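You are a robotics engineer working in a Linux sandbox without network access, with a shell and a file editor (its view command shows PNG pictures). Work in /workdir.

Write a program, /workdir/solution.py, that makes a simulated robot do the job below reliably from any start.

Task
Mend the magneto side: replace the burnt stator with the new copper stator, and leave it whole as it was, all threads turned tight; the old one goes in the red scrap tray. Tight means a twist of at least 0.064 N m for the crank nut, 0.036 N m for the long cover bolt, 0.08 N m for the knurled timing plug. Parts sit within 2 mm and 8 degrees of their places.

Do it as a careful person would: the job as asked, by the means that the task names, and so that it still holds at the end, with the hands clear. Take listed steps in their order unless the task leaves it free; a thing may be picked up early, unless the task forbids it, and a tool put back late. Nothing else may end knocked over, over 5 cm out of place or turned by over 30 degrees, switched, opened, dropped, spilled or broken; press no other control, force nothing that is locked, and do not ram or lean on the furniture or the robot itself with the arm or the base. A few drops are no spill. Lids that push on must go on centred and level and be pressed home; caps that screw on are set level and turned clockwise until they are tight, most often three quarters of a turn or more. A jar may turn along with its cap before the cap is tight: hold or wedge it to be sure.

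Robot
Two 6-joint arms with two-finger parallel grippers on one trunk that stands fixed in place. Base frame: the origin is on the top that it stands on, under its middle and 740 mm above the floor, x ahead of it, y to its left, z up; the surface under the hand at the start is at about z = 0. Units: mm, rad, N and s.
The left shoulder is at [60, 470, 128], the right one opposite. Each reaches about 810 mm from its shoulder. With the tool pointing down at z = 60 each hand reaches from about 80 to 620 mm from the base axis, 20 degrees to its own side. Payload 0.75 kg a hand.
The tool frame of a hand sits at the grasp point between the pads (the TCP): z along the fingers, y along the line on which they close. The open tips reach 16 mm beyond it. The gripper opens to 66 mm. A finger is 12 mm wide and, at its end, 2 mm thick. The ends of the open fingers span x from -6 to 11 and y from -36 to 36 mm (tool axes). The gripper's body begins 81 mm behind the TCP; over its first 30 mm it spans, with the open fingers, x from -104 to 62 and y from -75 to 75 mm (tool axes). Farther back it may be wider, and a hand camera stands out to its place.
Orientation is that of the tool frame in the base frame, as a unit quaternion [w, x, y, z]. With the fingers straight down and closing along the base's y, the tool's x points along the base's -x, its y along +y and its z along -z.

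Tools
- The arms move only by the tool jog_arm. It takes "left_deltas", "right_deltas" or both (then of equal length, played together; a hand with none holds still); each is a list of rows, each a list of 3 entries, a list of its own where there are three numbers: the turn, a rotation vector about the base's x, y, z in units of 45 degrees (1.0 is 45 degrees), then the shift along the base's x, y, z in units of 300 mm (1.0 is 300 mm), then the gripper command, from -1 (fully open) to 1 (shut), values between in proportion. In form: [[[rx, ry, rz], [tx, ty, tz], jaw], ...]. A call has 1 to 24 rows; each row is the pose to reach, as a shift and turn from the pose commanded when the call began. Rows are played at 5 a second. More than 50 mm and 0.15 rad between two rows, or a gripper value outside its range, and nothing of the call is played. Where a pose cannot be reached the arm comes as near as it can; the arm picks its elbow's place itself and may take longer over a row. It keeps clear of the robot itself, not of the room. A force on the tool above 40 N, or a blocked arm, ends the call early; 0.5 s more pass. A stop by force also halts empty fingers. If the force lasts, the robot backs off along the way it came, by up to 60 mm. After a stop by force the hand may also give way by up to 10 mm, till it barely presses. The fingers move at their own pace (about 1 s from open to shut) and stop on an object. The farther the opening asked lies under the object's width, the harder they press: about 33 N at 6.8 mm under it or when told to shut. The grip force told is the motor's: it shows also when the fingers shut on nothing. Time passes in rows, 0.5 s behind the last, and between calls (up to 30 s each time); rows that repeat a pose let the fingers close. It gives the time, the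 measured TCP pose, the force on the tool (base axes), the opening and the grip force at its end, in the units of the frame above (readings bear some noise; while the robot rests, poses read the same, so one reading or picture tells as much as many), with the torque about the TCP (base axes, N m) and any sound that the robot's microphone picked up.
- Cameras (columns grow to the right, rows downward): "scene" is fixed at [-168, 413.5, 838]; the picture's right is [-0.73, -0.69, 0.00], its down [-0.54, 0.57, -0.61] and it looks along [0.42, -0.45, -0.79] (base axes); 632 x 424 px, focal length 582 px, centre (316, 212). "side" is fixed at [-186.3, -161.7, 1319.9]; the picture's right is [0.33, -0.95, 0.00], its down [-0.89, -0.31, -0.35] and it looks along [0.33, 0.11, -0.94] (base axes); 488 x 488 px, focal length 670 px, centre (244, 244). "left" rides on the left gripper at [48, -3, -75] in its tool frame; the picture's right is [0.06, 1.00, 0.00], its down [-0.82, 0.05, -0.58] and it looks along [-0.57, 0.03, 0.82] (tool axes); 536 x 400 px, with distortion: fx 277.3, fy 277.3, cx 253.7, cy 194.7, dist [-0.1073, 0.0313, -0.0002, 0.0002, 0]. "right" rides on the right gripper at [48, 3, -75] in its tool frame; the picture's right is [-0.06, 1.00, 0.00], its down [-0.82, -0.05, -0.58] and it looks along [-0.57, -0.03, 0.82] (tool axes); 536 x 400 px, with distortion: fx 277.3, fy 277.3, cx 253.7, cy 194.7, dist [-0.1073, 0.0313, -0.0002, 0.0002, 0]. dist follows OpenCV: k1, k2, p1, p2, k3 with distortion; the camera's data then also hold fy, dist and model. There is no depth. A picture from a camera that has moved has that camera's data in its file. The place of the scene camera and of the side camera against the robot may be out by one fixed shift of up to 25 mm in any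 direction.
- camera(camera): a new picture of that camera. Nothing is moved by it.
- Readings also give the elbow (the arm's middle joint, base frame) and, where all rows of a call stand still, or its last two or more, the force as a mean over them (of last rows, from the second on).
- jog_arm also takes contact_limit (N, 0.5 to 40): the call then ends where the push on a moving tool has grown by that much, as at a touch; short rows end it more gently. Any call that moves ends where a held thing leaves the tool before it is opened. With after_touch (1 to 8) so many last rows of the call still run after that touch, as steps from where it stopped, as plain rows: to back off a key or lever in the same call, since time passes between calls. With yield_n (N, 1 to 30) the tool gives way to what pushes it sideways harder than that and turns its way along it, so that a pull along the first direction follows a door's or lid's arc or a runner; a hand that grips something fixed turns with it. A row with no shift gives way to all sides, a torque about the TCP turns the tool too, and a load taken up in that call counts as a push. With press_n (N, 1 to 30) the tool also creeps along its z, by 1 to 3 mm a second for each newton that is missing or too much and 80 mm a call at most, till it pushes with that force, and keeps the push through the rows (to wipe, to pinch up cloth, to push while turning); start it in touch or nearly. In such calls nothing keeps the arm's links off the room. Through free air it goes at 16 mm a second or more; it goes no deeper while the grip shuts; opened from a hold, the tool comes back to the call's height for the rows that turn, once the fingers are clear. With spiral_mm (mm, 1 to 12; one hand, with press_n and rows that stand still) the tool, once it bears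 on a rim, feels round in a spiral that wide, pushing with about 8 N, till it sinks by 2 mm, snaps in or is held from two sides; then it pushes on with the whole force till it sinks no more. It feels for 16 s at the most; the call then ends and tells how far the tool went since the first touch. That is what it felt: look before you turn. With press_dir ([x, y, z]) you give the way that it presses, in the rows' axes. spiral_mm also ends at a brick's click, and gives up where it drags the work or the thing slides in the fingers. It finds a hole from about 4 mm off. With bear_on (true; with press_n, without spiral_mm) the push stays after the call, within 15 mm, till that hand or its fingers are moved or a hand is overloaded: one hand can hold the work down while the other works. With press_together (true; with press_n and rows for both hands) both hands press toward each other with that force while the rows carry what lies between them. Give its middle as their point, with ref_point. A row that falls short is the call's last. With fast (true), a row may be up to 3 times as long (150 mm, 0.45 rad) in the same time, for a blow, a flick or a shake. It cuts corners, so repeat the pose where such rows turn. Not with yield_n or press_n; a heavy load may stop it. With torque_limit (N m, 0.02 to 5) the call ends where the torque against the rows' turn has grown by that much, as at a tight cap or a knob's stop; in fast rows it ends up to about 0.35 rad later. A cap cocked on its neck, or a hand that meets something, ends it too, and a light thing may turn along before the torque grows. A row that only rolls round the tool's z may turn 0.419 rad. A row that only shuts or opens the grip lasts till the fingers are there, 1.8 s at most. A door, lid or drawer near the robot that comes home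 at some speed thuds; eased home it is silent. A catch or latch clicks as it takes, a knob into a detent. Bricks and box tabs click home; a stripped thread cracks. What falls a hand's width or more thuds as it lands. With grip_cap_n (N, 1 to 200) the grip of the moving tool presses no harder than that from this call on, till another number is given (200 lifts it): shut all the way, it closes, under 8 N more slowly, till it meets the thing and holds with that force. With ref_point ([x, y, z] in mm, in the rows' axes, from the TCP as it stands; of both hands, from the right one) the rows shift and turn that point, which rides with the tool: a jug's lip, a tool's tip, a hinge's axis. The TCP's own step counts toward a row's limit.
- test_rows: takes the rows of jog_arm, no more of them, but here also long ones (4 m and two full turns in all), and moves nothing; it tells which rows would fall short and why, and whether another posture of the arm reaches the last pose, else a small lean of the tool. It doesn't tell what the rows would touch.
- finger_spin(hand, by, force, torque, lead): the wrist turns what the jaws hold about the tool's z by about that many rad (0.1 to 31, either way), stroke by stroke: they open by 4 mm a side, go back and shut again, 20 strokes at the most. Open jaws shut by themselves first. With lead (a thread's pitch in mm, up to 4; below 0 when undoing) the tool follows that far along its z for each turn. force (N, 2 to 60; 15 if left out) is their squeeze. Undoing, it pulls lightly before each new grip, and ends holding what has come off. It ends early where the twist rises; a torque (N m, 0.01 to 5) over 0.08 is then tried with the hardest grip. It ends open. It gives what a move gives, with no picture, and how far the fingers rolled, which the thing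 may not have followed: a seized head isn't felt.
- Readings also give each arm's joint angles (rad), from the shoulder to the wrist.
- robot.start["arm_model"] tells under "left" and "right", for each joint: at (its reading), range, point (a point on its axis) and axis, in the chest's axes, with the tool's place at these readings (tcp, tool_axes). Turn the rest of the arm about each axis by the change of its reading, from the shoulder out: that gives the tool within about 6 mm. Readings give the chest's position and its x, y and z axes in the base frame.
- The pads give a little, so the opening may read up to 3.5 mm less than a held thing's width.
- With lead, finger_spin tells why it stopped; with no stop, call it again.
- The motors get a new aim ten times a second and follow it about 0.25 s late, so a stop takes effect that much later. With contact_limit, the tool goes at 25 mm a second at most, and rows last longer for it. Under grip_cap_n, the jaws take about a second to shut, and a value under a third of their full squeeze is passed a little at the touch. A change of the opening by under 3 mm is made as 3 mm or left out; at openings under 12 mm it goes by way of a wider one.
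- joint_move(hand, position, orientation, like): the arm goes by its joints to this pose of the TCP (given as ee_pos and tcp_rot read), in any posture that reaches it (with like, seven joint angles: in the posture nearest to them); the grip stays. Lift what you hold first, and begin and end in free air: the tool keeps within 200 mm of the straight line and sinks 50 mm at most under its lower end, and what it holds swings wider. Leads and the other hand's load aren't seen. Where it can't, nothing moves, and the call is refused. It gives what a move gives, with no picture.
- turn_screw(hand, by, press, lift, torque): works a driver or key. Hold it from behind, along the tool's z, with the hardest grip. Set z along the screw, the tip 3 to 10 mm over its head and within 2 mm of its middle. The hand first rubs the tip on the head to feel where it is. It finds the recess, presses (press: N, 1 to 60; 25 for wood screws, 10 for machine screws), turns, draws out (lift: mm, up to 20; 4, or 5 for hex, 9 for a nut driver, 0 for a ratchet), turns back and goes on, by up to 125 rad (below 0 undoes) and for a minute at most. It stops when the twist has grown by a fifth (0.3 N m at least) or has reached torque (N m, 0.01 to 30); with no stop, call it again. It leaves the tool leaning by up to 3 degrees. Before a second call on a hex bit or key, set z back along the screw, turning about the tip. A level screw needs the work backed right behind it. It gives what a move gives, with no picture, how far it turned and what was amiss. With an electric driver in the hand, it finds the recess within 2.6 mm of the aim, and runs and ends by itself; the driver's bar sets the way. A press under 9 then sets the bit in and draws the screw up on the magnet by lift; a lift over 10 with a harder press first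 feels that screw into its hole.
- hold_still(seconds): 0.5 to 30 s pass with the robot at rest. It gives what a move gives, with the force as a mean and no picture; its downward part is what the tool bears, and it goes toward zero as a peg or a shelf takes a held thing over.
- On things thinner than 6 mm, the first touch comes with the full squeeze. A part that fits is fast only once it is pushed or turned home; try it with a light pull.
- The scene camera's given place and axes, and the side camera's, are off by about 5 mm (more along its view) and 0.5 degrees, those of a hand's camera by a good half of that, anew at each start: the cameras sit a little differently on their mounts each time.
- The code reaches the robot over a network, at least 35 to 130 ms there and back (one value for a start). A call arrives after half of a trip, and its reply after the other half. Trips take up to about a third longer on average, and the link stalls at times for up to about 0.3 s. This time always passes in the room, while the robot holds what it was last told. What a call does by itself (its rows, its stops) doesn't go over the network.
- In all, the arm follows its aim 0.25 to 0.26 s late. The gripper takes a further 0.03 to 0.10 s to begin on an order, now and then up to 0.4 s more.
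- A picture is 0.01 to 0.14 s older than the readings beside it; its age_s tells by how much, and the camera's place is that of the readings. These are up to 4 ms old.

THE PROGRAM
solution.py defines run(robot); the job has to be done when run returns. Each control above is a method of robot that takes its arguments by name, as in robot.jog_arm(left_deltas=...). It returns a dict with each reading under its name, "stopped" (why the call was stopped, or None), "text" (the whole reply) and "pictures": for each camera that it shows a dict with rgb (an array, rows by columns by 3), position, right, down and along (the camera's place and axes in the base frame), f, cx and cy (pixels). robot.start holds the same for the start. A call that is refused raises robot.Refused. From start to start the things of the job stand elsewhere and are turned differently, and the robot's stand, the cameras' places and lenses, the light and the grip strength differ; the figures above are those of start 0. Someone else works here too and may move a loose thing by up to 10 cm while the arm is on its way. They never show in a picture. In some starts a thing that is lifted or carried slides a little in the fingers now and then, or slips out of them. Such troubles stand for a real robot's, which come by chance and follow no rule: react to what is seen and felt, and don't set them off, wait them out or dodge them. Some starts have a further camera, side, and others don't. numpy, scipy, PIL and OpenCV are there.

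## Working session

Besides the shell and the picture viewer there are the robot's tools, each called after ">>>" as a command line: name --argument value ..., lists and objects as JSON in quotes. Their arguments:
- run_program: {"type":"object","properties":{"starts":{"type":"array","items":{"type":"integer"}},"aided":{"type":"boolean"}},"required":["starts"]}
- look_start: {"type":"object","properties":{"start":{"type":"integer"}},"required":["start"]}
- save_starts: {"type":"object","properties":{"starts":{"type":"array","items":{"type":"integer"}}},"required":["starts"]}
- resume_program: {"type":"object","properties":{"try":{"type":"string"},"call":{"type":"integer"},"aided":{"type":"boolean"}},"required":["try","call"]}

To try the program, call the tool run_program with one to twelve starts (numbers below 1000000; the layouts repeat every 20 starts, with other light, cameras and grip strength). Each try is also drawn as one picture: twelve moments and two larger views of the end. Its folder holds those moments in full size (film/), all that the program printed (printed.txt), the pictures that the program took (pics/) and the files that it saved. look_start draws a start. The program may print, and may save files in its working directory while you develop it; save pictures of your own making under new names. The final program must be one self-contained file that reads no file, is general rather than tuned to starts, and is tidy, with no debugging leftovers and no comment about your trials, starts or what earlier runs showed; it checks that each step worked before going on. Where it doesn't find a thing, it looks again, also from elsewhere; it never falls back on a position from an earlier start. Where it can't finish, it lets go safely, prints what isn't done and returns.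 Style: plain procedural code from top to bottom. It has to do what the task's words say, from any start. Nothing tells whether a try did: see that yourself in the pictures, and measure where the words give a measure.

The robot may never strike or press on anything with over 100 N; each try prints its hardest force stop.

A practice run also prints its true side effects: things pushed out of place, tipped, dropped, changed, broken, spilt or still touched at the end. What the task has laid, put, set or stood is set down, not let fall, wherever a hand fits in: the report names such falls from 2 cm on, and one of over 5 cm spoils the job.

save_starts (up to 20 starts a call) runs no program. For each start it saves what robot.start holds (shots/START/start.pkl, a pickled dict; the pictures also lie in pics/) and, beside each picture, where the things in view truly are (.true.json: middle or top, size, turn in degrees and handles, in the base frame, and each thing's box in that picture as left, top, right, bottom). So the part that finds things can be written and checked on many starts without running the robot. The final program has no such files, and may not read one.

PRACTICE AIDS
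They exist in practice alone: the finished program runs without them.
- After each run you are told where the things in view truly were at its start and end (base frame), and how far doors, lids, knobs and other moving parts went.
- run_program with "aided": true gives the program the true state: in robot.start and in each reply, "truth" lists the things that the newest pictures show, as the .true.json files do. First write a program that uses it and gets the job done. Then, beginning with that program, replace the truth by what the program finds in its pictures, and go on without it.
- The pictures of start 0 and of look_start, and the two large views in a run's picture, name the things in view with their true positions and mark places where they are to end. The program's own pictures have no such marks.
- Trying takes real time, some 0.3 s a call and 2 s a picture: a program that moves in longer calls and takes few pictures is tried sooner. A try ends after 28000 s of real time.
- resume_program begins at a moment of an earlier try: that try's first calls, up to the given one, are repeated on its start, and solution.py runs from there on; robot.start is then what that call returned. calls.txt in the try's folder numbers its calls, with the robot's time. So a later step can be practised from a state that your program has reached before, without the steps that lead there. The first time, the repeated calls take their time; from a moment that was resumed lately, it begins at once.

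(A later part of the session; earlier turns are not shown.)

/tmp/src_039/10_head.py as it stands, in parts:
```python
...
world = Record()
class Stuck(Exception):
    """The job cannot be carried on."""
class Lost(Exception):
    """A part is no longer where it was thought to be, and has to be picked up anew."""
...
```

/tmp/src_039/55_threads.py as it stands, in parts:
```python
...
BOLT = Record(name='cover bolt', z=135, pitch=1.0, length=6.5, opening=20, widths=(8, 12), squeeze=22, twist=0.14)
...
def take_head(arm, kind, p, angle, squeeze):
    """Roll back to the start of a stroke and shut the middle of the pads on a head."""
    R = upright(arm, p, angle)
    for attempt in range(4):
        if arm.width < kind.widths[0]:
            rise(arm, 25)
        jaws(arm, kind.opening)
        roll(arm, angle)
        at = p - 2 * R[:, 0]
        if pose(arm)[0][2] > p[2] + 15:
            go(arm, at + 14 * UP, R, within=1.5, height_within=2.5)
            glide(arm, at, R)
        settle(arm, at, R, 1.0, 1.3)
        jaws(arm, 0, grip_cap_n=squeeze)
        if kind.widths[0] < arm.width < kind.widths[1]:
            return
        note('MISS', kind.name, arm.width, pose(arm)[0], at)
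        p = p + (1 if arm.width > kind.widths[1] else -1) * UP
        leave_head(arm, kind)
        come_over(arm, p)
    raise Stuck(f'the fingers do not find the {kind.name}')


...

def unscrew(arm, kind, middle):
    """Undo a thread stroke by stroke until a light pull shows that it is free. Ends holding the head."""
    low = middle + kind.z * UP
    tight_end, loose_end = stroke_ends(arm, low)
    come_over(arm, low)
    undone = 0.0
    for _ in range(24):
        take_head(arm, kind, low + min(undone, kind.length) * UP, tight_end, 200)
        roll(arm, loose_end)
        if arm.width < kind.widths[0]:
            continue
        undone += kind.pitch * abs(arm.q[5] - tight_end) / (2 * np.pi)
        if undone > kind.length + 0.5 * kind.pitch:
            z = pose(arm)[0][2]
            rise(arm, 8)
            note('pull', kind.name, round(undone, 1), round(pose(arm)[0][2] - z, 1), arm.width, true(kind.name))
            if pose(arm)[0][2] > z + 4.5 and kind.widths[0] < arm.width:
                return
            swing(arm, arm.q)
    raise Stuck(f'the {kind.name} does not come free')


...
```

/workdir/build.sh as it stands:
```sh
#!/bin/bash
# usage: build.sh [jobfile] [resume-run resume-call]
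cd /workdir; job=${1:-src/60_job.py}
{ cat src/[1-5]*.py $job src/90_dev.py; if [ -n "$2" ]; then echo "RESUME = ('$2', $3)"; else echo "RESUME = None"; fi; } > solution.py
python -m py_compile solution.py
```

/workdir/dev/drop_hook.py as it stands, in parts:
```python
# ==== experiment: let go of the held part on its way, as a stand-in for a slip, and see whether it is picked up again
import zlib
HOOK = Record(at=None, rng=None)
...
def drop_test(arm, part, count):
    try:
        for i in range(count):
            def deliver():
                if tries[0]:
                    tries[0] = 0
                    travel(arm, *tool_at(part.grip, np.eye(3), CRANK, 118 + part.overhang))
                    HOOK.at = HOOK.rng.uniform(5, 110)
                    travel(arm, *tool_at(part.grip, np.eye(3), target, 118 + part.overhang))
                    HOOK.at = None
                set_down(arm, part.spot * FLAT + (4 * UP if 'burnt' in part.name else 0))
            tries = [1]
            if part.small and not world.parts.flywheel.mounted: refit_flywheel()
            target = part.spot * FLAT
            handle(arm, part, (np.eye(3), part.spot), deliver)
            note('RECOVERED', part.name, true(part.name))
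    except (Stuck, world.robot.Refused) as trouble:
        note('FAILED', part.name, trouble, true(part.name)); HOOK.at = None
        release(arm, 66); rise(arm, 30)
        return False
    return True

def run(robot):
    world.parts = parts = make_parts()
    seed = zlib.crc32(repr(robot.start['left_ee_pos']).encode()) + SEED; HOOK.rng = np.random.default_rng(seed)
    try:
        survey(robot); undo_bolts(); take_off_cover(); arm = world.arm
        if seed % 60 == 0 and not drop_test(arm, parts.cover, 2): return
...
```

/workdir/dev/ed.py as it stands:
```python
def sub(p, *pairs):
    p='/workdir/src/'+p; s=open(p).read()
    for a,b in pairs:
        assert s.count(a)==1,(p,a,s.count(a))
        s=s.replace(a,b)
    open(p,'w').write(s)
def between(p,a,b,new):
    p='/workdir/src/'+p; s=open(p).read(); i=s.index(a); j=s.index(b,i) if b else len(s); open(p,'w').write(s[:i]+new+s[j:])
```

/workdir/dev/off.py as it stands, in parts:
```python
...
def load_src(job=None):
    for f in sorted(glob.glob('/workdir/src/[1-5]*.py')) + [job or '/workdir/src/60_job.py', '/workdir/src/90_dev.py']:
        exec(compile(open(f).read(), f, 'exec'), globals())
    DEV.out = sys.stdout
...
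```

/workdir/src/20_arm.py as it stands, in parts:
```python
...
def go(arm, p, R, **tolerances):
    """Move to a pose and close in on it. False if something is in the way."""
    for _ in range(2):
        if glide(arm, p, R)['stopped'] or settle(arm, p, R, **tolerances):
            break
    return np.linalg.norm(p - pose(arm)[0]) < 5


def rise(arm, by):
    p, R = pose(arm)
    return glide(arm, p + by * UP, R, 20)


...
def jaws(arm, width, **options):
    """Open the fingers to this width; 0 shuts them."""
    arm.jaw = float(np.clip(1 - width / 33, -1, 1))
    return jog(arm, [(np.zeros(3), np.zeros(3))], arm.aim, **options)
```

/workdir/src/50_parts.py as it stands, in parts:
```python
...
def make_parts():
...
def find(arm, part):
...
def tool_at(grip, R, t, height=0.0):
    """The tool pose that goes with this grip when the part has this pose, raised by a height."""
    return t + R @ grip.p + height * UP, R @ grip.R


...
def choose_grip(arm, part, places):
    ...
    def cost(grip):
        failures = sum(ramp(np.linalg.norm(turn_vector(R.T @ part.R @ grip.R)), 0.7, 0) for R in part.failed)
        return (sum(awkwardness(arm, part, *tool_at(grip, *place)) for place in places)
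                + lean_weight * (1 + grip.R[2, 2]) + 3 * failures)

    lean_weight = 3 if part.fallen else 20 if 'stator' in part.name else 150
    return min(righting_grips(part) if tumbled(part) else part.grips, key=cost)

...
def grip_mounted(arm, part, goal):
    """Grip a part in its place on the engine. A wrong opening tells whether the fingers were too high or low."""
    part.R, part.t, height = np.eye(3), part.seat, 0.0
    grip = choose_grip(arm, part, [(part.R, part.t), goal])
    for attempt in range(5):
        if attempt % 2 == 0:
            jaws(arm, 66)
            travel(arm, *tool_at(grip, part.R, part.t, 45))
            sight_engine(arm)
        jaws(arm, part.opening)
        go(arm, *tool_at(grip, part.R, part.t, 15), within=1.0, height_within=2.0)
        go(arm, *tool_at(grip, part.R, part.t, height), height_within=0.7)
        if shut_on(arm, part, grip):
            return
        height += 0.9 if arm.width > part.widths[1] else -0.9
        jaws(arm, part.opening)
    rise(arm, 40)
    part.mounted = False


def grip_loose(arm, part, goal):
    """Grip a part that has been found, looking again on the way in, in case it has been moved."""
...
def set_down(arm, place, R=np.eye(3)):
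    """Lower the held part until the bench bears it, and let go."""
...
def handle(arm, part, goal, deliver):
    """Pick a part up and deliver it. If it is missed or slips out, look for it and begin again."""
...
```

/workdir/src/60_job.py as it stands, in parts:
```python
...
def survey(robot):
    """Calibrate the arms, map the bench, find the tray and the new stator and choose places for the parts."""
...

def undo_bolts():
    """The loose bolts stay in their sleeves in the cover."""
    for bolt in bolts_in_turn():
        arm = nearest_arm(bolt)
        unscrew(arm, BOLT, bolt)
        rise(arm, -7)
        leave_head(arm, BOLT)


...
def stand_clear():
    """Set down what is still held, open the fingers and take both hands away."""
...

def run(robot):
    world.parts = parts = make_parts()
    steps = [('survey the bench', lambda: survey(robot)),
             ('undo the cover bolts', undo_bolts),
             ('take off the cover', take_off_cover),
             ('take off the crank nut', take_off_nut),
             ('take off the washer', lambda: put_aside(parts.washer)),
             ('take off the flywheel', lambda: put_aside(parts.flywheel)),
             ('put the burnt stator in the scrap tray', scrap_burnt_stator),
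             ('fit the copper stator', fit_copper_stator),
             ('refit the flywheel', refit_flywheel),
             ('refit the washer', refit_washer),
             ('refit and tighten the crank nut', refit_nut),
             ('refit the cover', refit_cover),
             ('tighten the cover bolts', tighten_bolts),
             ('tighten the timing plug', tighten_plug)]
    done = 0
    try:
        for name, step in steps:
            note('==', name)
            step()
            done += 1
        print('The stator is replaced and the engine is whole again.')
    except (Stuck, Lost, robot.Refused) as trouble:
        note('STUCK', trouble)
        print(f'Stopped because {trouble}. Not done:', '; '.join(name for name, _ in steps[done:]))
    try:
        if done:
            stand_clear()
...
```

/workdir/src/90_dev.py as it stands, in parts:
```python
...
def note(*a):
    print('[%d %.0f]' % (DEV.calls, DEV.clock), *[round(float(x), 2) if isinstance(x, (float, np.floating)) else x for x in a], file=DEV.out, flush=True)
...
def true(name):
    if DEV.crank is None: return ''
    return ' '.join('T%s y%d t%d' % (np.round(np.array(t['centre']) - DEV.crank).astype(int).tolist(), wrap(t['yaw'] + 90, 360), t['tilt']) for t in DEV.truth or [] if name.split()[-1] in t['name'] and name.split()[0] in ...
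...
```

```bash
cd /workdir; cat > /tmp/w/e3.py <<'EOF'
exec(open('/workdir/dev/ed.py').read())
sub('50_parts.py',
("""                + lean_weight * (1 + grip.R[2, 2]) + 3 * failures)

    lean_weight = 3 if part.fallen else 20 if 'stator' in part.name else 150
""","""                + lean_weight * (1 + grip.R[2, 2]) + 3 * np.tanh(failures))

    lean_weight = (3 if part.fallen else 20 if 'stator' in part.name else 150) / (1 + len(part.failed) ** 2)
"""),
("""        return False
    grip_loose(arm, part, goal)
""","""        return False
    if part.name == 'cover' and np.linalg.norm(part.t - part.seat) < 3:
        # It has dropped back, and its bolts may have caught in their threads.
        undo_bolts()
        part.mounted = True
        return True
    grip_loose(arm, part, goal)
"""))
EOF
python /tmp/w/e3.py
python - <<'EOF'
s=open('/workdir/dev/drop_hook.py').read()
i=s.index('def run(robot):')
s2=s[:i]+'''def run(robot):
    world.parts = parts = make_parts()
    seed = zlib.crc32(repr(robot.start['left_ee_pos']).encode()) + SEED; HOOK.rng = np.random.default_rng(seed)
    try:
        survey(robot); undo_bolts(); arm = world.arm
        heights = [HOOK.rng.uniform(10, 70)]
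        def deliver():
            if heights:
                p, R = tool_at(parts.cover.grip, np.eye(3), parts.cover.seat, heights.pop())
                go(arm, p, R); jaws(arm, 40) ; note('DROP', p, true('cover'), true('cover bolt')); raise Lost('dropped')
            set_down(arm, parts.cover.spot)
        handle(arm, parts.cover, (np.eye(3), parts.cover.spot), deliver)
        note('RECOVERED', true('cover'))
        grip_loose(arm, parts.cover, (np.eye(3), parts.cover.spot)) if find(arm, parts.cover) else None
        rise(arm, 40)
        raise Stuck('of a test')
    except (Stuck, Lost, robot.Refused) as trouble:
        note('STUCK', trouble)
    stand_clear()
SEED = 3
'''
open('/workdir/dev/job_cov.py','w').write(open('/workdir/src/60_job.py').read()+s2)
EOF
./build.sh dev/job_cov.py
```

```text
(no output)
```

>>> run_program --starts '[200,203]' --aided true

```text
start 200: the program ran to its end; ended at 542 s after 324 calls; force stops 0; side effects: none; picture: runs/045_start200/film.png
truly, at the start (base frame, mm): small sprocket middle [270.0, -72.0, 69.0], turned -90.0 degrees; domed magneto cover middle [244.0, 69.0, 94.0], turned -90.0 degrees; neutral switch middle [200.0, -65.0, 64.0], turned -90.0 degrees; copper stator middle [178.0, -263.0, 8.0], turned -18.0 degrees; sprocket collar middle [270.0, -72.0, 81.0], turned -90.0 degrees; long cover bolt middle [316.0, 22.0, 88.0], turned -90.0 degrees; long cover bolt middle [242.0, 140.0, 88.0], turned -90.0 degrees; long cover bolt middle [177.0, 18.0, 88.0], turned -90.0 degrees; knurled timing plug middle [245.0, 60.0, 130.0], turned -90.0 degrees; mag scrap top [314.0, 249.0, 4.0], turned -108.0 degrees; red scrap tray middle [314.0, 249.0, 11.0], turned -108.0 degrees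; leaflet middle [530.0, -85.0, 133.0], turned -80.0 degrees
truly, at the end (base frame, mm): small sprocket middle [270.0, -72.0, 69.0], turned -90.0 degrees; domed magneto cover middle [243.0, 69.0, 94.0], turned -90.0 degrees; neutral switch middle [200.0, -65.0, 64.0], turned -90.0 degrees; copper stator middle [178.0, -263.0, 8.0], turned -18.0 degrees; sprocket collar middle [270.0, -72.0, 81.0], turned -90.0 degrees; long cover bolt middle [316.0, 22.0, 94.0], turned 94.0 degrees; long cover bolt middle [242.0, 140.0, 94.0], turned 86.0 degrees; long cover bolt middle [177.0, 18.0, 94.0], turned 78.0 degrees; knurled timing plug middle [244.0, 60.0, 130.0], turned -90.0 degrees; mag scrap top [314.0, 249.0, 4.0], turned -108.0 degrees; red scrap tray middle [314.0, 249.0, 11.0], turned -108.0 degrees

start 203: the program ran to its end; ended at 524 s after 310 calls; force stops 0; side effects: none; picture: runs/045_start203/film.png
truly, at the start (base frame, mm): small sprocket middle [270.0, -172.0, 69.0], turned -90.0 degrees; domed magneto cover middle [244.0, -31.0, 94.0], turned -90.0 degrees; neutral switch middle [200.0, -165.0, 64.0], turned -90.0 degrees; copper stator middle [111.0, -219.0, 8.0], turned -3.0 degrees; sprocket collar middle [270.0, -172.0, 81.0], turned -90.0 degrees; long cover bolt middle [316.0, -78.0, 88.0], turned -90.0 degrees; long cover bolt middle [242.0, 40.0, 88.0], turned -90.0 degrees; long cover bolt middle [177.0, -82.0, 88.0], turned -90.0 degrees; knurled timing plug middle [245.0, -40.0, 130.0], turned -90.0 degrees; mag scrap top [278.0, 171.0, 4.0], turned -60.0 degrees; red scrap tray middle [278.0, 171.0, 11.0], turned -60.0 degrees; leaflet middle [545.0, -41.0, 133.0], turned -84.0 degrees
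truly, at the end (base frame, mm): small sprocket middle [270.0, -172.0, 69.0], turned -90.0 degrees; domed magneto cover middle [244.0, -32.0, 94.0], turned -90.0 degrees; neutral switch middle [200.0, -165.0, 64.0], turned -90.0 degrees; copper stator middle [111.0, -219.0, 8.0], turned -3.0 degrees; sprocket collar middle [270.0, -172.0, 81.0], turned -90.0 degrees; long cover bolt middle [316.0, -78.0, 94.0], turned 95.0 degrees; long cover bolt middle [242.0, 40.0, 93.0], turned 74.0 degrees; long cover bolt middle [177.0, -82.0, 94.0], turned 109.0 degrees; knurled timing plug middle [245.0, -40.0, 130.0], turned -90.0 degrees; mag scrap top [278.0, 171.0, 4.0], turned -60.0 degrees; red scrap tray middle [278.0, 171.0, 11.0], turned -60.0 degrees
```

```bash
cd /workdir; for s in 200 203; do n=$(grep -n "shut cover" runs/045_start$s/log.txt | head -1 | cut -d: -f1); tail -n +$n runs/045_start$s/log.txt | grep -v "sight" | cut -c1-170 | head -24; cat runs/045_start$s/printed.txt; done
```

```text
[254 439] shut cover 27.8 [  1.55  -1.63 144.6 ] T[-1, 9, 94] y0 t0
[258 449] lifted cover [  2.62  -2.43 213.42] T[1, 7, 162] y0 t1
[267 461] DROP [  1.41  -1.41 200.09] T[-2, 9, 94] y0 t0 T[71, -38, 94] y-176 t0 T[-3, 80, 94] y179 t0 T[-68, -42, 94] y168 t0
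[267 461] LOST dropped [  1.58  -2.12 201.16] T[-2, 9, 94] y0 t0
[273 467]  guess cover [-0.62  0.43 60.  ] -0.1 t 0 0.89 0.89 75 True
[273 467]  guess cover [-0.63  0.42 60.  ] -0.1 t 0 0.89 0.89 75 True
[273 467] found cover [-0.62  0.43 60.  ] -0.1 t 0 T[-2, 9, 94] y0 t0
[281 484] MISS cover bolt 12.1 [ -3.8   80.72 135.31] [ -4.44  81.09 135.  ]
[292 498] MISS cover bolt 12.1 [ -4.25  81.09 135.63] [ -4.44  81.09 136.  ]
[303 513] MISS cover bolt 12.1 [ -3.86  80.9  136.83] [ -4.44  81.09 137.  ]
[314 528] MISS cover bolt 12.0 [ -5.04  81.58 138.27] [ -4.44  81.09 138.  ]
[320 536] STUCK the fingers do not find the cover bolt
[240 416] shut cover 28.5 [  1.45   0.61 145.32] T[-1, 9, 94] y0 t0
[244 426] lifted cover [  1.71   0.48 213.7 ] T[0, 8, 162] y0 t0
[248 431] DROP [  1.73   1.   162.58] T[-1, 8, 94] y0 t0 T[71, -38, 94] y-175 t0 T[-3, 80, 94] y176 t0 T[-68, -42, 94] y-161 t0
[248 431] LOST dropped [  2.38   1.92 165.19] T[-1, 8, 94] y0 t0
[254 437]  guess cover [  9.04 159.22  -1.27] -59.4 t 0 0.52 0.44 27 False
[254 437]  guess cover [ 31.52 175.17  -1.69] -60.9 t 0 0.34 0.34 21 False
[254 437]  guess cover [-0.28  0.1  60.1 ] -0.3 t 0 0.9 0.88 74 True
[254 437]  guess cover [-0.28  0.09 60.11] -0.1 t 0 0.9 0.88 74 True
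[254 437] found cover [-0.28  0.1  60.1 ] -0.3 t 0 T[-1, 8, 94] y0 t0
[264 463] MISS cover bolt 12.0 [ -4.41  80.62 134.56] [ -4.33  81.23 135.  ]
[276 479] MISS cover bolt 12.0 [ -4.41  80.7  133.25] [ -4.33  81.23 134.  ]
[287 493] MISS cover bolt 12.0 [ -5.25  81.41 133.05] [ -4.33  81.23 133.  ]
[298 507] MISS cover bolt 12.0 [ -4.46  80.76 131.81] [ -4.33  81.23 132.  ]
[304 514] STUCK the fingers do not find the cover bolt
```

```bash
cd /workdir; cat > /tmp/w/e4.py <<'EOF'
exec(open('/workdir/dev/ed.py').read())
sub('50_parts.py', ("        undo_bolts()\n", "        undo_bolts(BOLT.length - 1)\n"),
 ("height += 0.9 if arm.width > part.widths[1] else -0.9", "height += 0.9 if arm.width > part.widths[0] else -0.9"))
sub('55_threads.py', ("(1 if arm.width > kind.widths[1] else -1)", "(1 if arm.width > kind.widths[0] else -1)"),
 ("def unscrew(arm, kind, middle):\n    \"\"\"Undo a thread stroke by stroke until a light pull shows that it is free. Ends holding the head.\"\"\"",
  "def unscrew(arm, kind, middle, undone=0.0):\n    \"\"\"Undo a thread, out by so much already, until a light pull shows that it is free. Ends holding the head.\"\"\""),
 ("    undone = 0.0\n", ""))
sub('60_job.py', ("def undo_bolts():", "def undo_bolts(undone=0.0):"), ("unscrew(arm, BOLT, bolt)", "unscrew(arm, BOLT, bolt, undone)"))
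s=open('/workdir/dev/job_cov.py').read()
open('/workdir/dev/job_cov.py','w').write(open('/workdir/src/60_job.py').read()+s[s.index('# ==== experiment'):])
EOF
python /tmp/w/e4.py; ./build.sh dev/job_cov.py
```

```text
(no output)
```

>>> run_program --starts '[200,203]' --aided true

```text
start 200: the program ran to its end; ended at 616 s after 363 calls; force stops 0; side effects: none; picture: runs/046_start200/film.png
truly, at the start (base frame, mm): small sprocket middle [270.0, -72.0, 69.0], turned -90.0 degrees; domed magneto cover middle [244.0, 69.0, 94.0], turned -90.0 degrees; neutral switch middle [200.0, -65.0, 64.0], turned -90.0 degrees; copper stator middle [178.0, -263.0, 8.0], turned -18.0 degrees; sprocket collar middle [270.0, -72.0, 81.0], turned -90.0 degrees; long cover bolt middle [316.0, 22.0, 88.0], turned -90.0 degrees; long cover bolt middle [242.0, 140.0, 88.0], turned -90.0 degrees; long cover bolt middle [177.0, 18.0, 88.0], turned -90.0 degrees; knurled timing plug middle [245.0, 60.0, 130.0], turned -90.0 degrees; mag scrap top [314.0, 249.0, 4.0], turned -108.0 degrees; red scrap tray middle [314.0, 249.0, 11.0], turned -108.0 degrees; leaflet middle [530.0, -85.0, 133.0], turned -80.0 degrees
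truly, at the end (base frame, mm): small flywheel middle [245.0, 60.0, 75.0], turned -90.0 degrees; thick washer middle [245.0, 60.0, 96.0], turned -90.0 degrees; small sprocket middle [270.0, -72.0, 69.0], turned -90.0 degrees; hollow dowel middle [309.0, 110.0, 60.0], turned -122.0 degrees; hollow dowel middle [175.0, 101.0, 60.0], turned -95.0 degrees; domed magneto cover middle [302.0, 448.0, 34.0], turned -91.0 degrees; neutral switch middle [200.0, -65.0, 64.0], turned -90.0 degrees; copper stator middle [178.0, -263.0, 8.0], turned -18.0 degrees; pick-up coil middle [303.0, 60.0, 64.0], turned -90.0 degrees; sprocket collar middle [270.0, -72.0, 81.0], turned -90.0 degrees; crank nut middle [245.0, 60.0, 103.0], turned -90.0 degrees; long cover bolt middle [372.0, 401.0, 37.0], turned -26.0 degrees; long cover bolt middle [300.0, 519.0, 37.0], turned -91.0 degrees; long cover bolt middle [234.0, 398.0, 37.0], turned 78.0 degrees; knurled timing plug middle [302.0, 439.0, 70.0], turned -91.0 degrees; mag scrap top [314.0, 249.0, 4.0], turned -108.0 degrees

start 203: the program ran to its end; ended at 635 s after 377 calls; force stops 0; side effects: none; picture: runs/046_start203/film.png
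truly, at the start (base frame, mm): small sprocket middle [270.0, -172.0, 69.0], turned -90.0 degrees; domed magneto cover middle [244.0, -31.0, 94.0], turned -90.0 degrees; neutral switch middle [200.0, -165.0, 64.0], turned -90.0 degrees; copper stator middle [111.0, -219.0, 8.0], turned -3.0 degrees; sprocket collar middle [270.0, -172.0, 81.0], turned -90.0 degrees; long cover bolt middle [316.0, -78.0, 88.0], turned -90.0 degrees; long cover bolt middle [242.0, 40.0, 88.0], turned -90.0 degrees; long cover bolt middle [177.0, -82.0, 88.0], turned -90.0 degrees; knurled timing plug middle [245.0, -40.0, 130.0], turned -90.0 degrees; mag scrap top [278.0, 171.0, 4.0], turned -60.0 degrees; red scrap tray middle [278.0, 171.0, 11.0], turned -60.0 degrees; leaflet middle [545.0, -41.0, 133.0], turned -84.0 degrees
truly, at the end (base frame, mm): small flywheel middle [245.0, -40.0, 75.0], turned -90.0 degrees; small sprocket middle [270.0, -172.0, 69.0], turned -90.0 degrees; hollow dowel middle [309.0, 10.0, 60.0], turned -78.0 degrees; hollow dowel middle [175.0, 0.0, 60.0], turned -74.0 degrees; domed magneto cover middle [460.0, -362.0, 34.0], turned -90.0 degrees; neutral switch middle [200.0, -165.0, 64.0], turned -90.0 degrees; copper stator middle [111.0, -219.0, 8.0], turned -3.0 degrees; pick-up coil middle [303.0, -40.0, 64.0], turned -90.0 degrees; sprocket collar middle [270.0, -172.0, 81.0], turned -90.0 degrees; crank nut middle [245.0, -40.0, 103.0], turned -90.0 degrees; long cover bolt middle [531.0, -409.0, 37.0], turned -29.0 degrees; long cover bolt middle [457.0, -291.0, 37.0], turned -37.0 degrees; long cover bolt middle [392.0, -414.0, 37.0], turned -11.0 degrees; knurled timing plug middle [461.0, -371.0, 70.0], turned -90.0 degrees; mag scrap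 top [278.0, 171.0, 4.0], turned -60.0 degrees; red scrap tray middle [278.0, 171.0, 11.0], turned -60.0 degrees
```

```bash
cd /workdir; for s in 200 203; do n=$(grep -n "DROP" runs/046_start$s/log.txt | head -1 | cut -d: -f1); tail -n +$n runs/046_start$s/log.txt | grep -v "sight\|guess" | cut -c1-170 | head -24; cat runs/046_start$s/printed.txt; done
```

```text
[245 435] DROP [  1.41  -1.41 200.09] T[-1, 9, 94] y0 t0 T[71, -38, 94] y-153 t0 T[-3, 80, 94] y-178 t0 T[-68, -42, 94] y167 t0
[245 435] LOST dropped [  1.61  -1.46 201.56] T[-1, 9, 94] y0 t0
[251 441] found cover [-0.15  0.57 60.12] -0.0 t 0 T[-1, 9, 94] y0 t0
[266 473] pull cover bolt 7.2 7.3 8.8 T[71, -38, 94] y-153 t0 T[-3, 79, 103] y1 t0 T[-68, -42, 94] y167 t0
[287 508] pull cover bolt 7.2 7.3 8.8 T[71, -38, 94] y-153 t0 T[-3, 80, 94] y1 t0 T[-68, -43, 102] y168 t0
[308 541] pull cover bolt 7.2 8.8 8.8 T[71, -38, 103] y63 t0 T[-3, 80, 94] y1 t0 T[-68, -42, 94] y168 t0
[320 557] shut cover 27.8 [  1.23  -0.88 144.78] T[0, 9, 94] y0 t0
[324 567] lifted cover [  1.74  -1.43 213.75] T[0, 8, 163] y0 t1
[331 578] down cover 0.0 T[57, 388, 34] y0 t0
[334 581] RECOVERED T[57, 388, 34] y0 t0
[338 586] found cover [ 56.98 379.25   0.4 ] 0.5 t 0 T[57, 388, 34] y0 t0
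[338 586]  grip [ 0. -0. -1.] 75 0.0
[341 590]  again [-0.54  0.06  0.01] 0.5 t 0 0.98 0.75
[344 592]  again [ 0.46  0.3  -0.14] 0.8 t 0 0.93 0.64
[346 595] shut cover 27.8 [ 58.48 379.12  85.62] T[57, 388, 34] y0 t0
[347 596] STUCK of a test
[248 432] DROP [  1.73   1.   162.58] T[-1, 8, 94] y0 t0 T[71, -38, 94] y-170 t0 T[-3, 80, 94] y-179 t0 T[-68, -42, 94] y-157 t0
[248 432] LOST dropped [  2.65   2.41 165.18] T[-1, 8, 94] y0 t0
[254 439] found cover [-0.51 -0.66 60.33] 0.7 t 0 T[-1, 8, 94] y0 t0
[271 479] pull cover bolt 7.2 7.3 9.0 T[71, -38, 94] y-170 t0 T[-3, 78, 101] y55 t0 T[-68, -42, 94] y-157 t0
[291 514] pull cover bolt 7.2 7.9 9.0 T[71, -38, 94] y-170 t0 T[-3, 80, 94] y53 t0 T[-67, -42, 101] y78 t0
[310 544] pull cover bolt 7.2 6.9 9.0 T[72, -37, 101] y62 t0 T[-3, 80, 94] y53 t0 T[-68, -42, 94] y78 t0
[332 574] shut cover 28.5 [  1.66   1.21 144.93] T[-1, 9, 94] y0 t0
[336 584] lifted cover [  2.05   2.15 215.41] T[0, 10, 164] y0 t1
[344 596] down cover 2.1 T[214, -322, 35] y0 t1
[347 599] RECOVERED T[214, -322, 34] y0 t0
[351 604] found cover [ 214.64 -329.29    1.86] 0.0 t 0 T[214, -322, 34] y0 t0
[351 604]  grip [-0.  0. -1.] 105 0.0
[354 607]  again [ 0.49 -0.11 -0.42] 0.2 t 0 0.97 0.71
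[357 610]  again [ 0.12 -0.12 -0.3 ] 0.2 t 0 0.87 0.57
[360 614] shut cover 27.9 [ 216.79 -329.38   85.94] T[214, -322, 34] y0 t0
[361 615] STUCK of a test
```

```bash
cd /workdir; ./build.sh; rm -rf /tmp/src_046; cp -r src /tmp/src_046; df -h /workdir | tail -1; du -sh runs
```

```text
/dev/vda        252G   13G   69G  16% /
8.3G	runs
```

>>> run_program --starts '[301,304,306,308,309,313,317,318,300,302,307,311]' --aided true

```text
start 301: the program ran to its end; ended at 1649 s after 1013 calls; force stops 0; side effects: none; picture: runs/047_start301/film.png
truly, at the start (base frame, mm): small sprocket middle [270.0, -72.0, 69.0], turned -90.0 degrees; domed magneto cover middle [244.0, 69.0, 94.0], turned -90.0 degrees; neutral switch middle [200.0, -65.0, 64.0], turned -90.0 degrees; copper stator middle [101.0, -218.0, 8.0], turned -178.0 degrees; sprocket collar middle [270.0, -72.0, 81.0], turned -90.0 degrees; long cover bolt middle [316.0, 23.0, 88.0], turned -90.0 degrees; long cover bolt middle [242.0, 140.0, 88.0], turned -90.0 degrees; long cover bolt middle [177.0, 18.0, 88.0], turned -90.0 degrees; knurled timing plug middle [245.0, 60.0, 130.0], turned -90.0 degrees; mag scrap top [315.0, 306.0, 4.0], turned -82.0 degrees; leaflet middle [475.0, -77.0, 133.0], turned -83.0 degrees; red scrap tray middle [315.0, 306.0, 11.0], turned -82.0 degrees
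truly, at the end (base frame, mm): small sprocket middle [270.0, -72.0, 69.0], turned -90.0 degrees; domed magneto cover middle [245.0, 68.0, 94.0], turned -90.0 degrees; neutral switch middle [200.0, -65.0, 64.0], turned -90.0 degrees; copper stator middle [245.0, 60.0, 66.0], turned -90.0 degrees; sprocket collar middle [270.0, -72.0, 81.0], turned -90.0 degrees; long cover bolt middle [316.0, 23.0, 88.0], turned 169.0 degrees; long cover bolt middle [242.0, 140.0, 88.0], turned 90.0 degrees; long cover bolt middle [177.0, 18.0, 88.0], turned 115.0 degrees; knurled timing plug middle [246.0, 60.0, 130.0], turned -89.0 degrees; burnt stator middle [316.0, 307.0, 12.0], turned -90.0 degrees; mag scrap top [315.0, 306.0, 4.0], turned -82.0 degrees; red scrap tray middle [315.0, 306.0, 11.0], turned -82.0 degrees
The stator is replaced and the engine is whole again.

start 304: the program ran to its end; ended at 1534 s after 957 calls; force stops 0; side effects: none; picture: runs/047_start304/film.png
truly, at the start (base frame, mm): small sprocket middle [220.0, -72.0, 69.0], turned -90.0 degrees; domed magneto cover middle [194.0, 69.0, 94.0], turned -90.0 degrees; neutral switch middle [150.0, -65.0, 64.0], turned -90.0 degrees; copper stator middle [178.0, -201.0, 8.0], turned 177.0 degrees; sprocket collar middle [220.0, -72.0, 81.0], turned -90.0 degrees; long cover bolt middle [266.0, 23.0, 88.0], turned -90.0 degrees; long cover bolt middle [192.0, 140.0, 88.0], turned -90.0 degrees; long cover bolt middle [127.0, 18.0, 88.0], turned -90.0 degrees; knurled timing plug middle [195.0, 60.0, 130.0], turned -90.0 degrees; mag scrap top [188.0, 295.0, 4.0], turned -95.0 degrees; leaflet middle [489.0, 123.0, 133.0], turned -86.0 degrees; red scrap tray middle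 [188.0, 295.0, 11.0], turned -95.0 degrees
truly, at the end (base frame, mm): small sprocket middle [220.0, -72.0, 69.0], turned -90.0 degrees; domed magneto cover middle [194.0, 68.0, 94.0], turned -90.0 degrees; neutral switch middle [150.0, -65.0, 64.0], turned -90.0 degrees; copper stator middle [195.0, 60.0, 66.0], turned -90.0 degrees; sprocket collar middle [220.0, -72.0, 81.0], turned -90.0 degrees; long cover bolt middle [266.0, 23.0, 88.0], turned 86.0 degrees; long cover bolt middle [192.0, 140.0, 88.0], turned 76.0 degrees; long cover bolt middle [127.0, 18.0, 88.0], turned -53.0 degrees; knurled timing plug middle [195.0, 59.0, 130.0], turned -90.0 degrees; burnt stator middle [190.0, 295.0, 12.0], turned -90.0 degrees; mag scrap top [188.0, 295.0, 4.0], turned -95.0 degrees; red scrap tray middle [188.0, 295.0, 11.0], turned -95.0 degrees
The stator is replaced and the engine is whole again.

start 306: the program ran to its end; ended at 1471 s after 880 calls; force stops 0; side effects: none; picture: runs/047_start306/film.png
truly, at the start (base frame, mm): small sprocket middle [270.0, -172.0, 69.0], turned -90.0 degrees; domed magneto cover middle [244.0, -31.0, 94.0], turned -90.0 degrees; neutral switch middle [200.0, -165.0, 64.0], turned -90.0 degrees; copper stator middle [34.0, -192.0, 8.0], turned -62.0 degrees; sprocket collar middle [270.0, -172.0, 81.0], turned -90.0 degrees; long cover bolt middle [316.0, -78.0, 88.0], turned -90.0 degrees; long cover bolt middle [242.0, 40.0, 88.0], turned -90.0 degrees; long cover bolt middle [177.0, -82.0, 88.0], turned -90.0 degrees; knurled timing plug middle [245.0, -40.0, 130.0], turned -90.0 degrees; mag scrap top [177.0, 214.0, 4.0], turned -87.0 degrees; leaflet middle [492.0, -195.0, 133.0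], turned -93.0 degrees; red scrap tray middle [177.0, 214.0, 11.0], turned -87.0 degrees
truly, at the end (base frame, mm): small sprocket middle [270.0, -172.0, 69.0], turned -90.0 degrees; domed magneto cover middle [244.0, -32.0, 94.0], turned -90.0 degrees; neutral switch middle [200.0, -165.0, 64.0], turned -90.0 degrees; copper stator middle [245.0, -40.0, 66.0], turned -90.0 degrees; sprocket collar middle [270.0, -172.0, 81.0], turned -90.0 degrees; long cover bolt middle [316.0, -78.0, 88.0], turned 76.0 degrees; long cover bolt middle [242.0, 40.0, 88.0], turned 80.0 degrees; long cover bolt middle [177.0, -82.0, 88.0], turned 84.0 degrees; knurled timing plug middle [245.0, -41.0, 130.0], turned -90.0 degrees; burnt stator middle [175.0, 216.0, 12.0], turned -90.0 degrees; mag scrap top [177.0, 214.0, 4.0], turned -87.0 degrees; leaflet middle [492.0, -195.0, 133.0], turned -93.0 degrees; red scrap tray middle [177.0, 214.0, 11.0], turned -87.0 degrees
The stator is replaced and the engine is whole again.

start 308: the program ran to its end; ended at 1665 s after 984 calls; force stops 0; side effects: none; picture: runs/047_start308/film.png
truly, at the start (base frame, mm): small sprocket middle [270.0, -72.0, 69.0], turned -90.0 degrees; domed magneto cover middle [244.0, 69.0, 94.0], turned -90.0 degrees; neutral switch middle [200.0, -65.0, 64.0], turned -90.0 degrees; copper stator middle [159.0, -247.0, 8.0], turned 62.0 degrees; sprocket collar middle [270.0, -72.0, 81.0], turned -90.0 degrees; long cover bolt middle [316.0, 22.0, 88.0], turned -90.0 degrees; long cover bolt middle [242.0, 140.0, 88.0], turned -90.0 degrees; long cover bolt middle [177.0, 18.0, 88.0], turned -90.0 degrees; knurled timing plug middle [245.0, 60.0, 130.0], turned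 -90.0 degrees; mag scrap top [311.0, 272.0, 4.0], turned -89.0 degrees; red scrap tray middle [311.0, 272.0, 11.0], turned -89.0 degrees; leaflet middle [498.0, -1.0, 133.0], turned -90.0 degrees
truly, at the end (base frame, mm): small sprocket middle [270.0, -72.0, 69.0], turned -90.0 degrees; domed magneto cover middle [244.0, 69.0, 94.0], turned -90.0 degrees; neutral switch middle [200.0, -65.0, 64.0], turned -90.0 degrees; copper stator middle [245.0, 60.0, 66.0], turned -90.0 degrees; sprocket collar middle [270.0, -72.0, 81.0], turned -90.0 degrees; long cover bolt middle [316.0, 22.0, 88.0], turned 61.0 degrees; long cover bolt middle [242.0, 140.0, 88.0], turned 89.0 degrees; long cover bolt middle [177.0, 18.0, 88.0], turned 111.0 degrees; knurled timing plug middle [245.0, 61.0, 130.0], turned -88.0 degrees; burnt stator middle [317.0, 270.0, 12.0], turned -90.0 degrees; mag scrap top [311.0, 272.0, 4.0], turned -89.0 degrees; red scrap tray middle [311.0, 272.0, 11.0], turned -89.0 degrees
The stator is replaced and the engine is whole again.

start 309: the program ran to its end; ended at 1598 s after 989 calls; force stops 0; side effects: none; picture: runs/047_start309/film.png
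truly, at the start (base frame, mm): small sprocket middle [220.0, -72.0, 69.0], turned -90.0 degrees; domed magneto cover middle [194.0, 69.0, 94.0], turned -90.0 degrees; neutral switch middle [150.0, -65.0, 64.0], turned -90.0 degrees; copper stator middle [34.0, -246.0, 8.0], turned -89.0 degrees; sprocket collar middle [220.0, -72.0, 81.0], turned -90.0 degrees; long cover bolt middle [266.0, 22.0, 88.0], turned -90.0 degrees; long cover bolt middle [192.0, 140.0, 88.0], turned -90.0 degrees; long cover bolt middle [127.0, 18.0, 88.0], turned -90.0 degrees; knurled timing plug middle [195.0, 60.0, 130.0], turned -90.0 degrees; mag scrap top [151.0, 307.0, 4.0], turned -79.0 degrees; leaflet middle [463.0, 25.0, 133.0], turned -83.0 degrees; red scrap tray middle [151.0, 307.0, 11.0], turned -79.0 degrees
truly, at the end (base frame, mm): small sprocket middle [220.0, -72.0, 69.0], turned -90.0 degrees; domed magneto cover middle [194.0, 69.0, 94.0], turned -90.0 degrees; neutral switch middle [150.0, -65.0, 64.0], turned -90.0 degrees; copper stator middle [195.0, 60.0, 66.0], turned -90.0 degrees; sprocket collar middle [220.0, -72.0, 81.0], turned -90.0 degrees; long cover bolt middle [266.0, 22.0, 88.0], turned 86.0 degrees; long cover bolt middle [192.0, 140.0, 88.0], turned 100.0 degrees; long cover bolt middle [127.0, 18.0, 88.0], turned -28.0 degrees; knurled timing plug middle [195.0, 60.0, 130.0], turned -90.0 degrees; burnt stator middle [147.0, 305.0, 12.0], turned 151.0 degrees; mag scrap top [151.0, 307.0, 4.0], turned -79.0 degrees; red scrap tray middle [151.0, 307.0, 11.0], turned -79.0 degrees
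The stator is replaced and the engine is whole again.

start 313: the program ran to its end; ended at 1623 s after 991 calls; force stops 0; side effects: none; picture: runs/047_start313/film.png
truly, at the start (base frame, mm): small sprocket middle [220.0, -122.0, 69.0], turned -90.0 degrees; domed magneto cover middle [194.0, 19.0, 94.0], turned -90.0 degrees; neutral switch middle [150.0, -115.0, 64.0], turned -90.0 degrees; copper stator middle [139.0, -290.0, 8.0], turned -44.0 degrees; sprocket collar middle [220.0, -122.0, 81.0], turned -90.0 degrees; long cover bolt middle [266.0, -27.0, 88.0], turned -90.0 degrees; long cover bolt middle [192.0, 90.0, 88.0], turned -90.0 degrees; long cover bolt middle [127.0, -32.0, 88.0], turned -90.0 degrees; knurled timing plug middle [195.0, 10.0, 130.0], turned -90.0 degrees; mag scrap top [283.0, 243.0, 4.0], turned -87.0 degrees; leaflet middle [444.0, -108.0, 133.0], turned -77.0 degrees; red scrap tray middle [283.0, 243.0, 11.0], turned -87.0 degrees
truly, at the end (base frame, mm): small sprocket middle [220.0, -122.0, 69.0], turned -90.0 degrees; domed magneto cover middle [194.0, 19.0, 94.0], turned -90.0 degrees; neutral switch middle [150.0, -115.0, 64.0], turned -90.0 degrees; copper stator middle [195.0, 10.0, 66.0], turned -91.0 degrees; sprocket collar middle [220.0, -122.0, 81.0], turned -90.0 degrees; long cover bolt middle [266.0, -27.0, 88.0], turned 94.0 degrees; long cover bolt middle [192.0, 90.0, 88.0], turned 34.0 degrees; long cover bolt middle [127.0, -32.0, 88.0], turned -95.0 degrees; knurled timing plug middle [195.0, 10.0, 130.0], turned -90.0 degrees; burnt stator middle [285.0, 240.0, 12.0], turned -91.0 degrees; mag scrap top [283.0, 243.0, 4.0], turned -87.0 degrees; red scrap tray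 middle [283.0, 243.0, 11.0], turned -87.0 degrees
The stator is replaced and the engine is whole again.

start 317: the program ran to its end; ended at 1215 s after 719 calls; force stops 0; side effects: none; picture: runs/047_start317/film.png
truly, at the start (base frame, mm): small sprocket middle [220.0, -172.0, 69.0], turned -90.0 degrees; domed magneto cover middle [194.0, -31.0, 94.0], turned -90.0 degrees; neutral switch middle [150.0, -165.0, 64.0], turned -90.0 degrees; copper stator middle [97.0, -286.0, 8.0], turned 107.0 degrees; sprocket collar middle [220.0, -172.0, 81.0], turned -90.0 degrees; long cover bolt middle [266.0, -77.0, 88.0], turned -90.0 degrees; long cover bolt middle [192.0, 40.0, 88.0], turned -90.0 degrees; long cover bolt middle [127.0, -82.0, 88.0], turned -90.0 degrees; knurled timing plug middle [195.0, -40.0, 130.0], turned -90.0 degrees; mag scrap top [205.0, 167.0, 4.0], turned -91.0 degrees; leaflet middle [442.0, -168.0, 133.0], turned -81.0 degrees
truly, at the end (base frame, mm): small flywheel middle [195.0, -40.0, 75.0], turned -89.0 degrees; thick washer middle [101.0, -113.0, 2.0], turned -63.0 degrees; small sprocket middle [220.0, -172.0, 69.0], turned -90.0 degrees; hollow dowel middle [259.0, 10.0, 60.0], turned -90.0 degrees; hollow dowel middle [125.0, 0.0, 60.0], turned -90.0 degrees; domed magneto cover middle [368.0, -496.0, 34.0], turned -90.0 degrees; oil seal middle [195.0, -40.0, 55.0], turned -90.0 degrees; oil seal middle [220.0, -172.0, 55.0], turned -90.0 degrees; neutral switch middle [150.0, -165.0, 64.0], turned -90.0 degrees; copper stator middle [195.0, -40.0, 66.0], turned -90.0 degrees; pick-up coil middle [253.0, -40.0, 64.0], turned -90.0 degrees; sprocket collar middle [220.0, -172.0, 81.0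], turned -90.0 degrees; crank nut middle [202.0, -279.0, 6.0], turned 89.0 degrees; long cover bolt middle [439.0, -542.0, 37.0], turned 99.0 degrees; long cover bolt middle [365.0, -425.0, 37.0], turned 82.0 degrees; long cover bolt middle [300.0, -547.0, 37.0], turned 118.0 degrees
Stopped because the washer has fallen where the hand cannot get at it. Not done: refit the washer; refit and tighten the crank nut; refit the cover; tighten the cover bolts; tighten the timing plug

start 318: the program ran to its end; ended at 1730 s after 1031 calls; force stops 0; side effects: none; picture: runs/047_start318/film.png
truly, at the start (base frame, mm): small sprocket middle [220.0, -122.0, 69.0], turned -90.0 degrees; domed magneto cover middle [194.0, 19.0, 94.0], turned -90.0 degrees; neutral switch middle [150.0, -115.0, 64.0], turned -90.0 degrees; copper stator middle [83.0, -246.0, 8.0], turned -126.0 degrees; sprocket collar middle [220.0, -122.0, 81.0], turned -90.0 degrees; long cover bolt middle [266.0, -27.0, 88.0], turned -90.0 degrees; long cover bolt middle [192.0, 90.0, 88.0], turned -90.0 degrees; long cover bolt middle [127.0, -32.0, 88.0], turned -90.0 degrees; knurled timing plug middle [195.0, 10.0, 130.0], turned -90.0 degrees; mag scrap top [161.0, 241.0, 4.0], turned -109.0 degrees; leaflet middle [483.0, 63.0, 133.0], turned -98.0 degrees; red scrap tray middle [161.0, 241.0, 11.0], turned -109.0 degrees
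truly, at the end (base frame, mm): small sprocket middle [220.0, -122.0, 69.0], turned -90.0 degrees; domed magneto cover middle [194.0, 18.0, 94.0], turned -90.0 degrees; neutral switch middle [150.0, -115.0, 64.0], turned -90.0 degrees; copper stator middle [195.0, 10.0, 66.0], turned -90.0 degrees; sprocket collar middle [220.0, -122.0, 81.0], turned -90.0 degrees; long cover bolt middle [266.0, -27.0, 88.0], turned -89.0 degrees; long cover bolt middle [192.0, 90.0, 88.0], turned 179.0 degrees; long cover bolt middle [127.0, -32.0, 88.0], turned -149.0 degrees; knurled timing plug middle [195.0, 10.0, 130.0], turned -90.0 degrees; burnt stator middle [161.0, 238.0, 12.0], turned -90.0 degrees; mag scrap top [161.0, 240.0, 4.0], turned -109.0 degrees; red scrap tray middle [161.0, 240.0, 11.0], turned -109.0 degrees
The stator is replaced and the engine is whole again.

start 300: the program ran to its end; ended at 1531 s after 918 calls; force stops 0; side effects: none; picture: runs/047_start300/film.png
truly, at the start (base frame, mm): small sprocket middle [270.0, -72.0, 69.0], turned -90.0 degrees; domed magneto cover middle [244.0, 69.0, 94.0], turned -90.0 degrees; neutral switch middle [200.0, -65.0, 64.0], turned -90.0 degrees; copper stator middle [178.0, -263.0, 8.0], turned -18.0 degrees; sprocket collar middle [270.0, -72.0, 81.0], turned -90.0 degrees; long cover bolt middle [316.0, 23.0, 88.0], turned -90.0 degrees; long cover bolt middle [242.0, 140.0, 88.0], turned -90.0 degrees; long cover bolt middle [177.0, 18.0, 88.0], turned -90.0 degrees; knurled timing plug middle [245.0, 60.0, 130.0], turned -90.0 degrees; mag scrap top [314.0, 249.0, 4.0], turned -108.0 degrees; red scrap tray middle [314.0, 249.0, 11.0], turned -108.0 degrees; leaflet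 middle [530.0, -85.0, 133.0], turned -80.0 degrees
truly, at the end (base frame, mm): small sprocket middle [270.0, -72.0, 69.0], turned -90.0 degrees; domed magneto cover middle [244.0, 69.0, 94.0], turned -90.0 degrees; neutral switch middle [200.0, -65.0, 64.0], turned -90.0 degrees; copper stator middle [245.0, 60.0, 66.0], turned -90.0 degrees; sprocket collar middle [270.0, -72.0, 81.0], turned -90.0 degrees; long cover bolt middle [316.0, 23.0, 88.0], turned 67.0 degrees; long cover bolt middle [242.0, 140.0, 88.0], turned 93.0 degrees; long cover bolt middle [177.0, 18.0, 88.0], turned 65.0 degrees; knurled timing plug middle [245.0, 60.0, 130.0], turned -90.0 degrees; burnt stator middle [315.0, 245.0, 12.0], turned -92.0 degrees; mag scrap top [314.0, 249.0, 4.0], turned -108.0 degrees; red scrap tray middle [314.0, 249.0, 11.0], turned -108.0 degrees
The stator is replaced and the engine is whole again.

start 302: the program ran to its end; ended at 1609 s after 970 calls; force stops 0; side effects: none; picture: runs/047_start302/film.png
truly, at the start (base frame, mm): small sprocket middle [220.0, -122.0, 69.0], turned -90.0 degrees; domed magneto cover middle [194.0, 19.0, 94.0], turned -90.0 degrees; neutral switch middle [150.0, -115.0, 64.0], turned -90.0 degrees; copper stator middle [107.0, -226.0, 8.0], turned 70.0 degrees; sprocket collar middle [220.0, -122.0, 81.0], turned -90.0 degrees; long cover bolt middle [266.0, -28.0, 88.0], turned -90.0 degrees; long cover bolt middle [192.0, 90.0, 88.0], turned -90.0 degrees; long cover bolt middle [127.0, -32.0, 88.0], turned -90.0 degrees; knurled timing plug middle [195.0, 10.0, 130.0], turned -90.0 degrees; mag scrap top [226.0, 229.0, 4.0], turned -86.0 degrees; leaflet middle [446.0, -118.0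, 133.0], turned -87.0 degrees; red scrap tray middle [226.0, 229.0, 11.0], turned -86.0 degrees
truly, at the end (base frame, mm): small sprocket middle [220.0, -122.0, 69.0], turned -90.0 degrees; domed magneto cover middle [194.0, 18.0, 94.0], turned -90.0 degrees; neutral switch middle [150.0, -115.0, 64.0], turned -90.0 degrees; copper stator middle [195.0, 10.0, 66.0], turned -90.0 degrees; sprocket collar middle [220.0, -122.0, 81.0], turned -90.0 degrees; long cover bolt middle [266.0, -28.0, 88.0], turned 112.0 degrees; long cover bolt middle [192.0, 90.0, 88.0], turned 65.0 degrees; long cover bolt middle [127.0, -32.0, 88.0], turned -83.0 degrees; knurled timing plug middle [195.0, 9.0, 130.0], turned -90.0 degrees; burnt stator middle [228.0, 225.0, 12.0], turned -89.0 degrees; mag scrap top [226.0, 228.0, 4.0], turned -86.0 degrees; red scrap tray middle [226.0, 228.0, 11.0], turned -86.0 degrees
The stator is replaced and the engine is whole again.

start 307: the program ran to its end; ended at 1572 s after 939 calls; force stops 1, the hardest at 40 N; side effects: none; picture: runs/047_start307/film.png
truly, at the start (base frame, mm): small sprocket middle [220.0, -172.0, 69.0], turned -90.0 degrees; domed magneto cover middle [194.0, -31.0, 94.0], turned -90.0 degrees; neutral switch middle [150.0, -165.0, 64.0], turned -90.0 degrees; copper stator middle [25.0, -202.0, 8.0], turned -13.0 degrees; sprocket collar middle [220.0, -172.0, 81.0], turned -90.0 degrees; long cover bolt middle [266.0, -77.0, 88.0], turned -90.0 degrees; long cover bolt middle [192.0, 40.0, 88.0], turned -90.0 degrees; long cover bolt middle [127.0, -82.0, 88.0], turned -90.0 degrees; knurled timing plug middle [195.0, -40.0, 130.0], turned -90.0 degrees; mag scrap top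 [225.0, 133.0, 4.0], turned -171.0 degrees; red scrap tray middle [225.0, 133.0, 11.0], turned -171.0 degrees; leaflet middle [494.0, -103.0, 133.0], turned -91.0 degrees
truly, at the end (base frame, mm): small sprocket middle [220.0, -172.0, 69.0], turned -90.0 degrees; domed magneto cover middle [194.0, -31.0, 94.0], turned -90.0 degrees; neutral switch middle [150.0, -165.0, 64.0], turned -90.0 degrees; copper stator middle [195.0, -40.0, 66.0], turned -90.0 degrees; sprocket collar middle [220.0, -172.0, 81.0], turned -90.0 degrees; long cover bolt middle [266.0, -77.0, 88.0], turned 133.0 degrees; long cover bolt middle [192.0, 40.0, 88.0], turned 36.0 degrees; long cover bolt middle [127.0, -82.0, 88.0], turned 83.0 degrees; knurled timing plug middle [195.0, -40.0, 130.0], turned -90.0 degrees; burnt stator middle [230.0, 133.0, 12.0], turned -87.0 degrees; mag scrap top [225.0, 133.0, 4.0], turned -171.0 degrees
The stator is replaced and the engine is whole again.

start 311: the program ran to its end; ended at 1683 s after 992 calls; force stops 0; side effects: none; picture: runs/047_start311/film.png
truly, at the start (base frame, mm): small sprocket middle [220.0, -122.0, 69.0], turned -90.0 degrees; domed magneto cover middle [194.0, 19.0, 94.0], turned -90.0 degrees; neutral switch middle [150.0, -115.0, 64.0], turned -90.0 degrees; copper stator middle [113.0, -267.0, 8.0], turned -42.0 degrees; sprocket collar middle [220.0, -122.0, 81.0], turned -90.0 degrees; long cover bolt middle [266.0, -28.0, 88.0], turned -90.0 degrees; long cover bolt middle [192.0, 90.0, 88.0], turned -90.0 degrees; long cover bolt middle [127.0, -32.0, 88.0], turned -90.0 degrees; knurled timing plug middle [195.0, 10.0, 130.0], turned -90.0 degrees; mag scrap top [116.0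, 236.0, 4.0], turned -104.0 degrees; leaflet middle [449.0, 65.0, 133.0], turned -86.0 degrees; red scrap tray middle [116.0, 236.0, 11.0], turned -104.0 degrees
truly, at the end (base frame, mm): small sprocket middle [220.0, -122.0, 69.0], turned -90.0 degrees; domed magneto cover middle [194.0, 19.0, 94.0], turned -90.0 degrees; neutral switch middle [150.0, -115.0, 64.0], turned -90.0 degrees; copper stator middle [195.0, 10.0, 66.0], turned -90.0 degrees; sprocket collar middle [220.0, -122.0, 81.0], turned -90.0 degrees; long cover bolt middle [266.0, -28.0, 88.0], turned 106.0 degrees; long cover bolt middle [192.0, 90.0, 88.0], turned 133.0 degrees; long cover bolt middle [127.0, -32.0, 88.0], turned -141.0 degrees; knurled timing plug middle [195.0, 10.0, 130.0], turned -90.0 degrees; burnt stator middle [117.0, 234.0, 12.0], turned -89.0 degrees; mag scrap top [116.0, 236.0, 4.0], turned -104.0 degrees; red scrap tray middle [116.0, 236.0, 11.0], turned -104.0 degrees
The stator is replaced and the engine is whole again.
```

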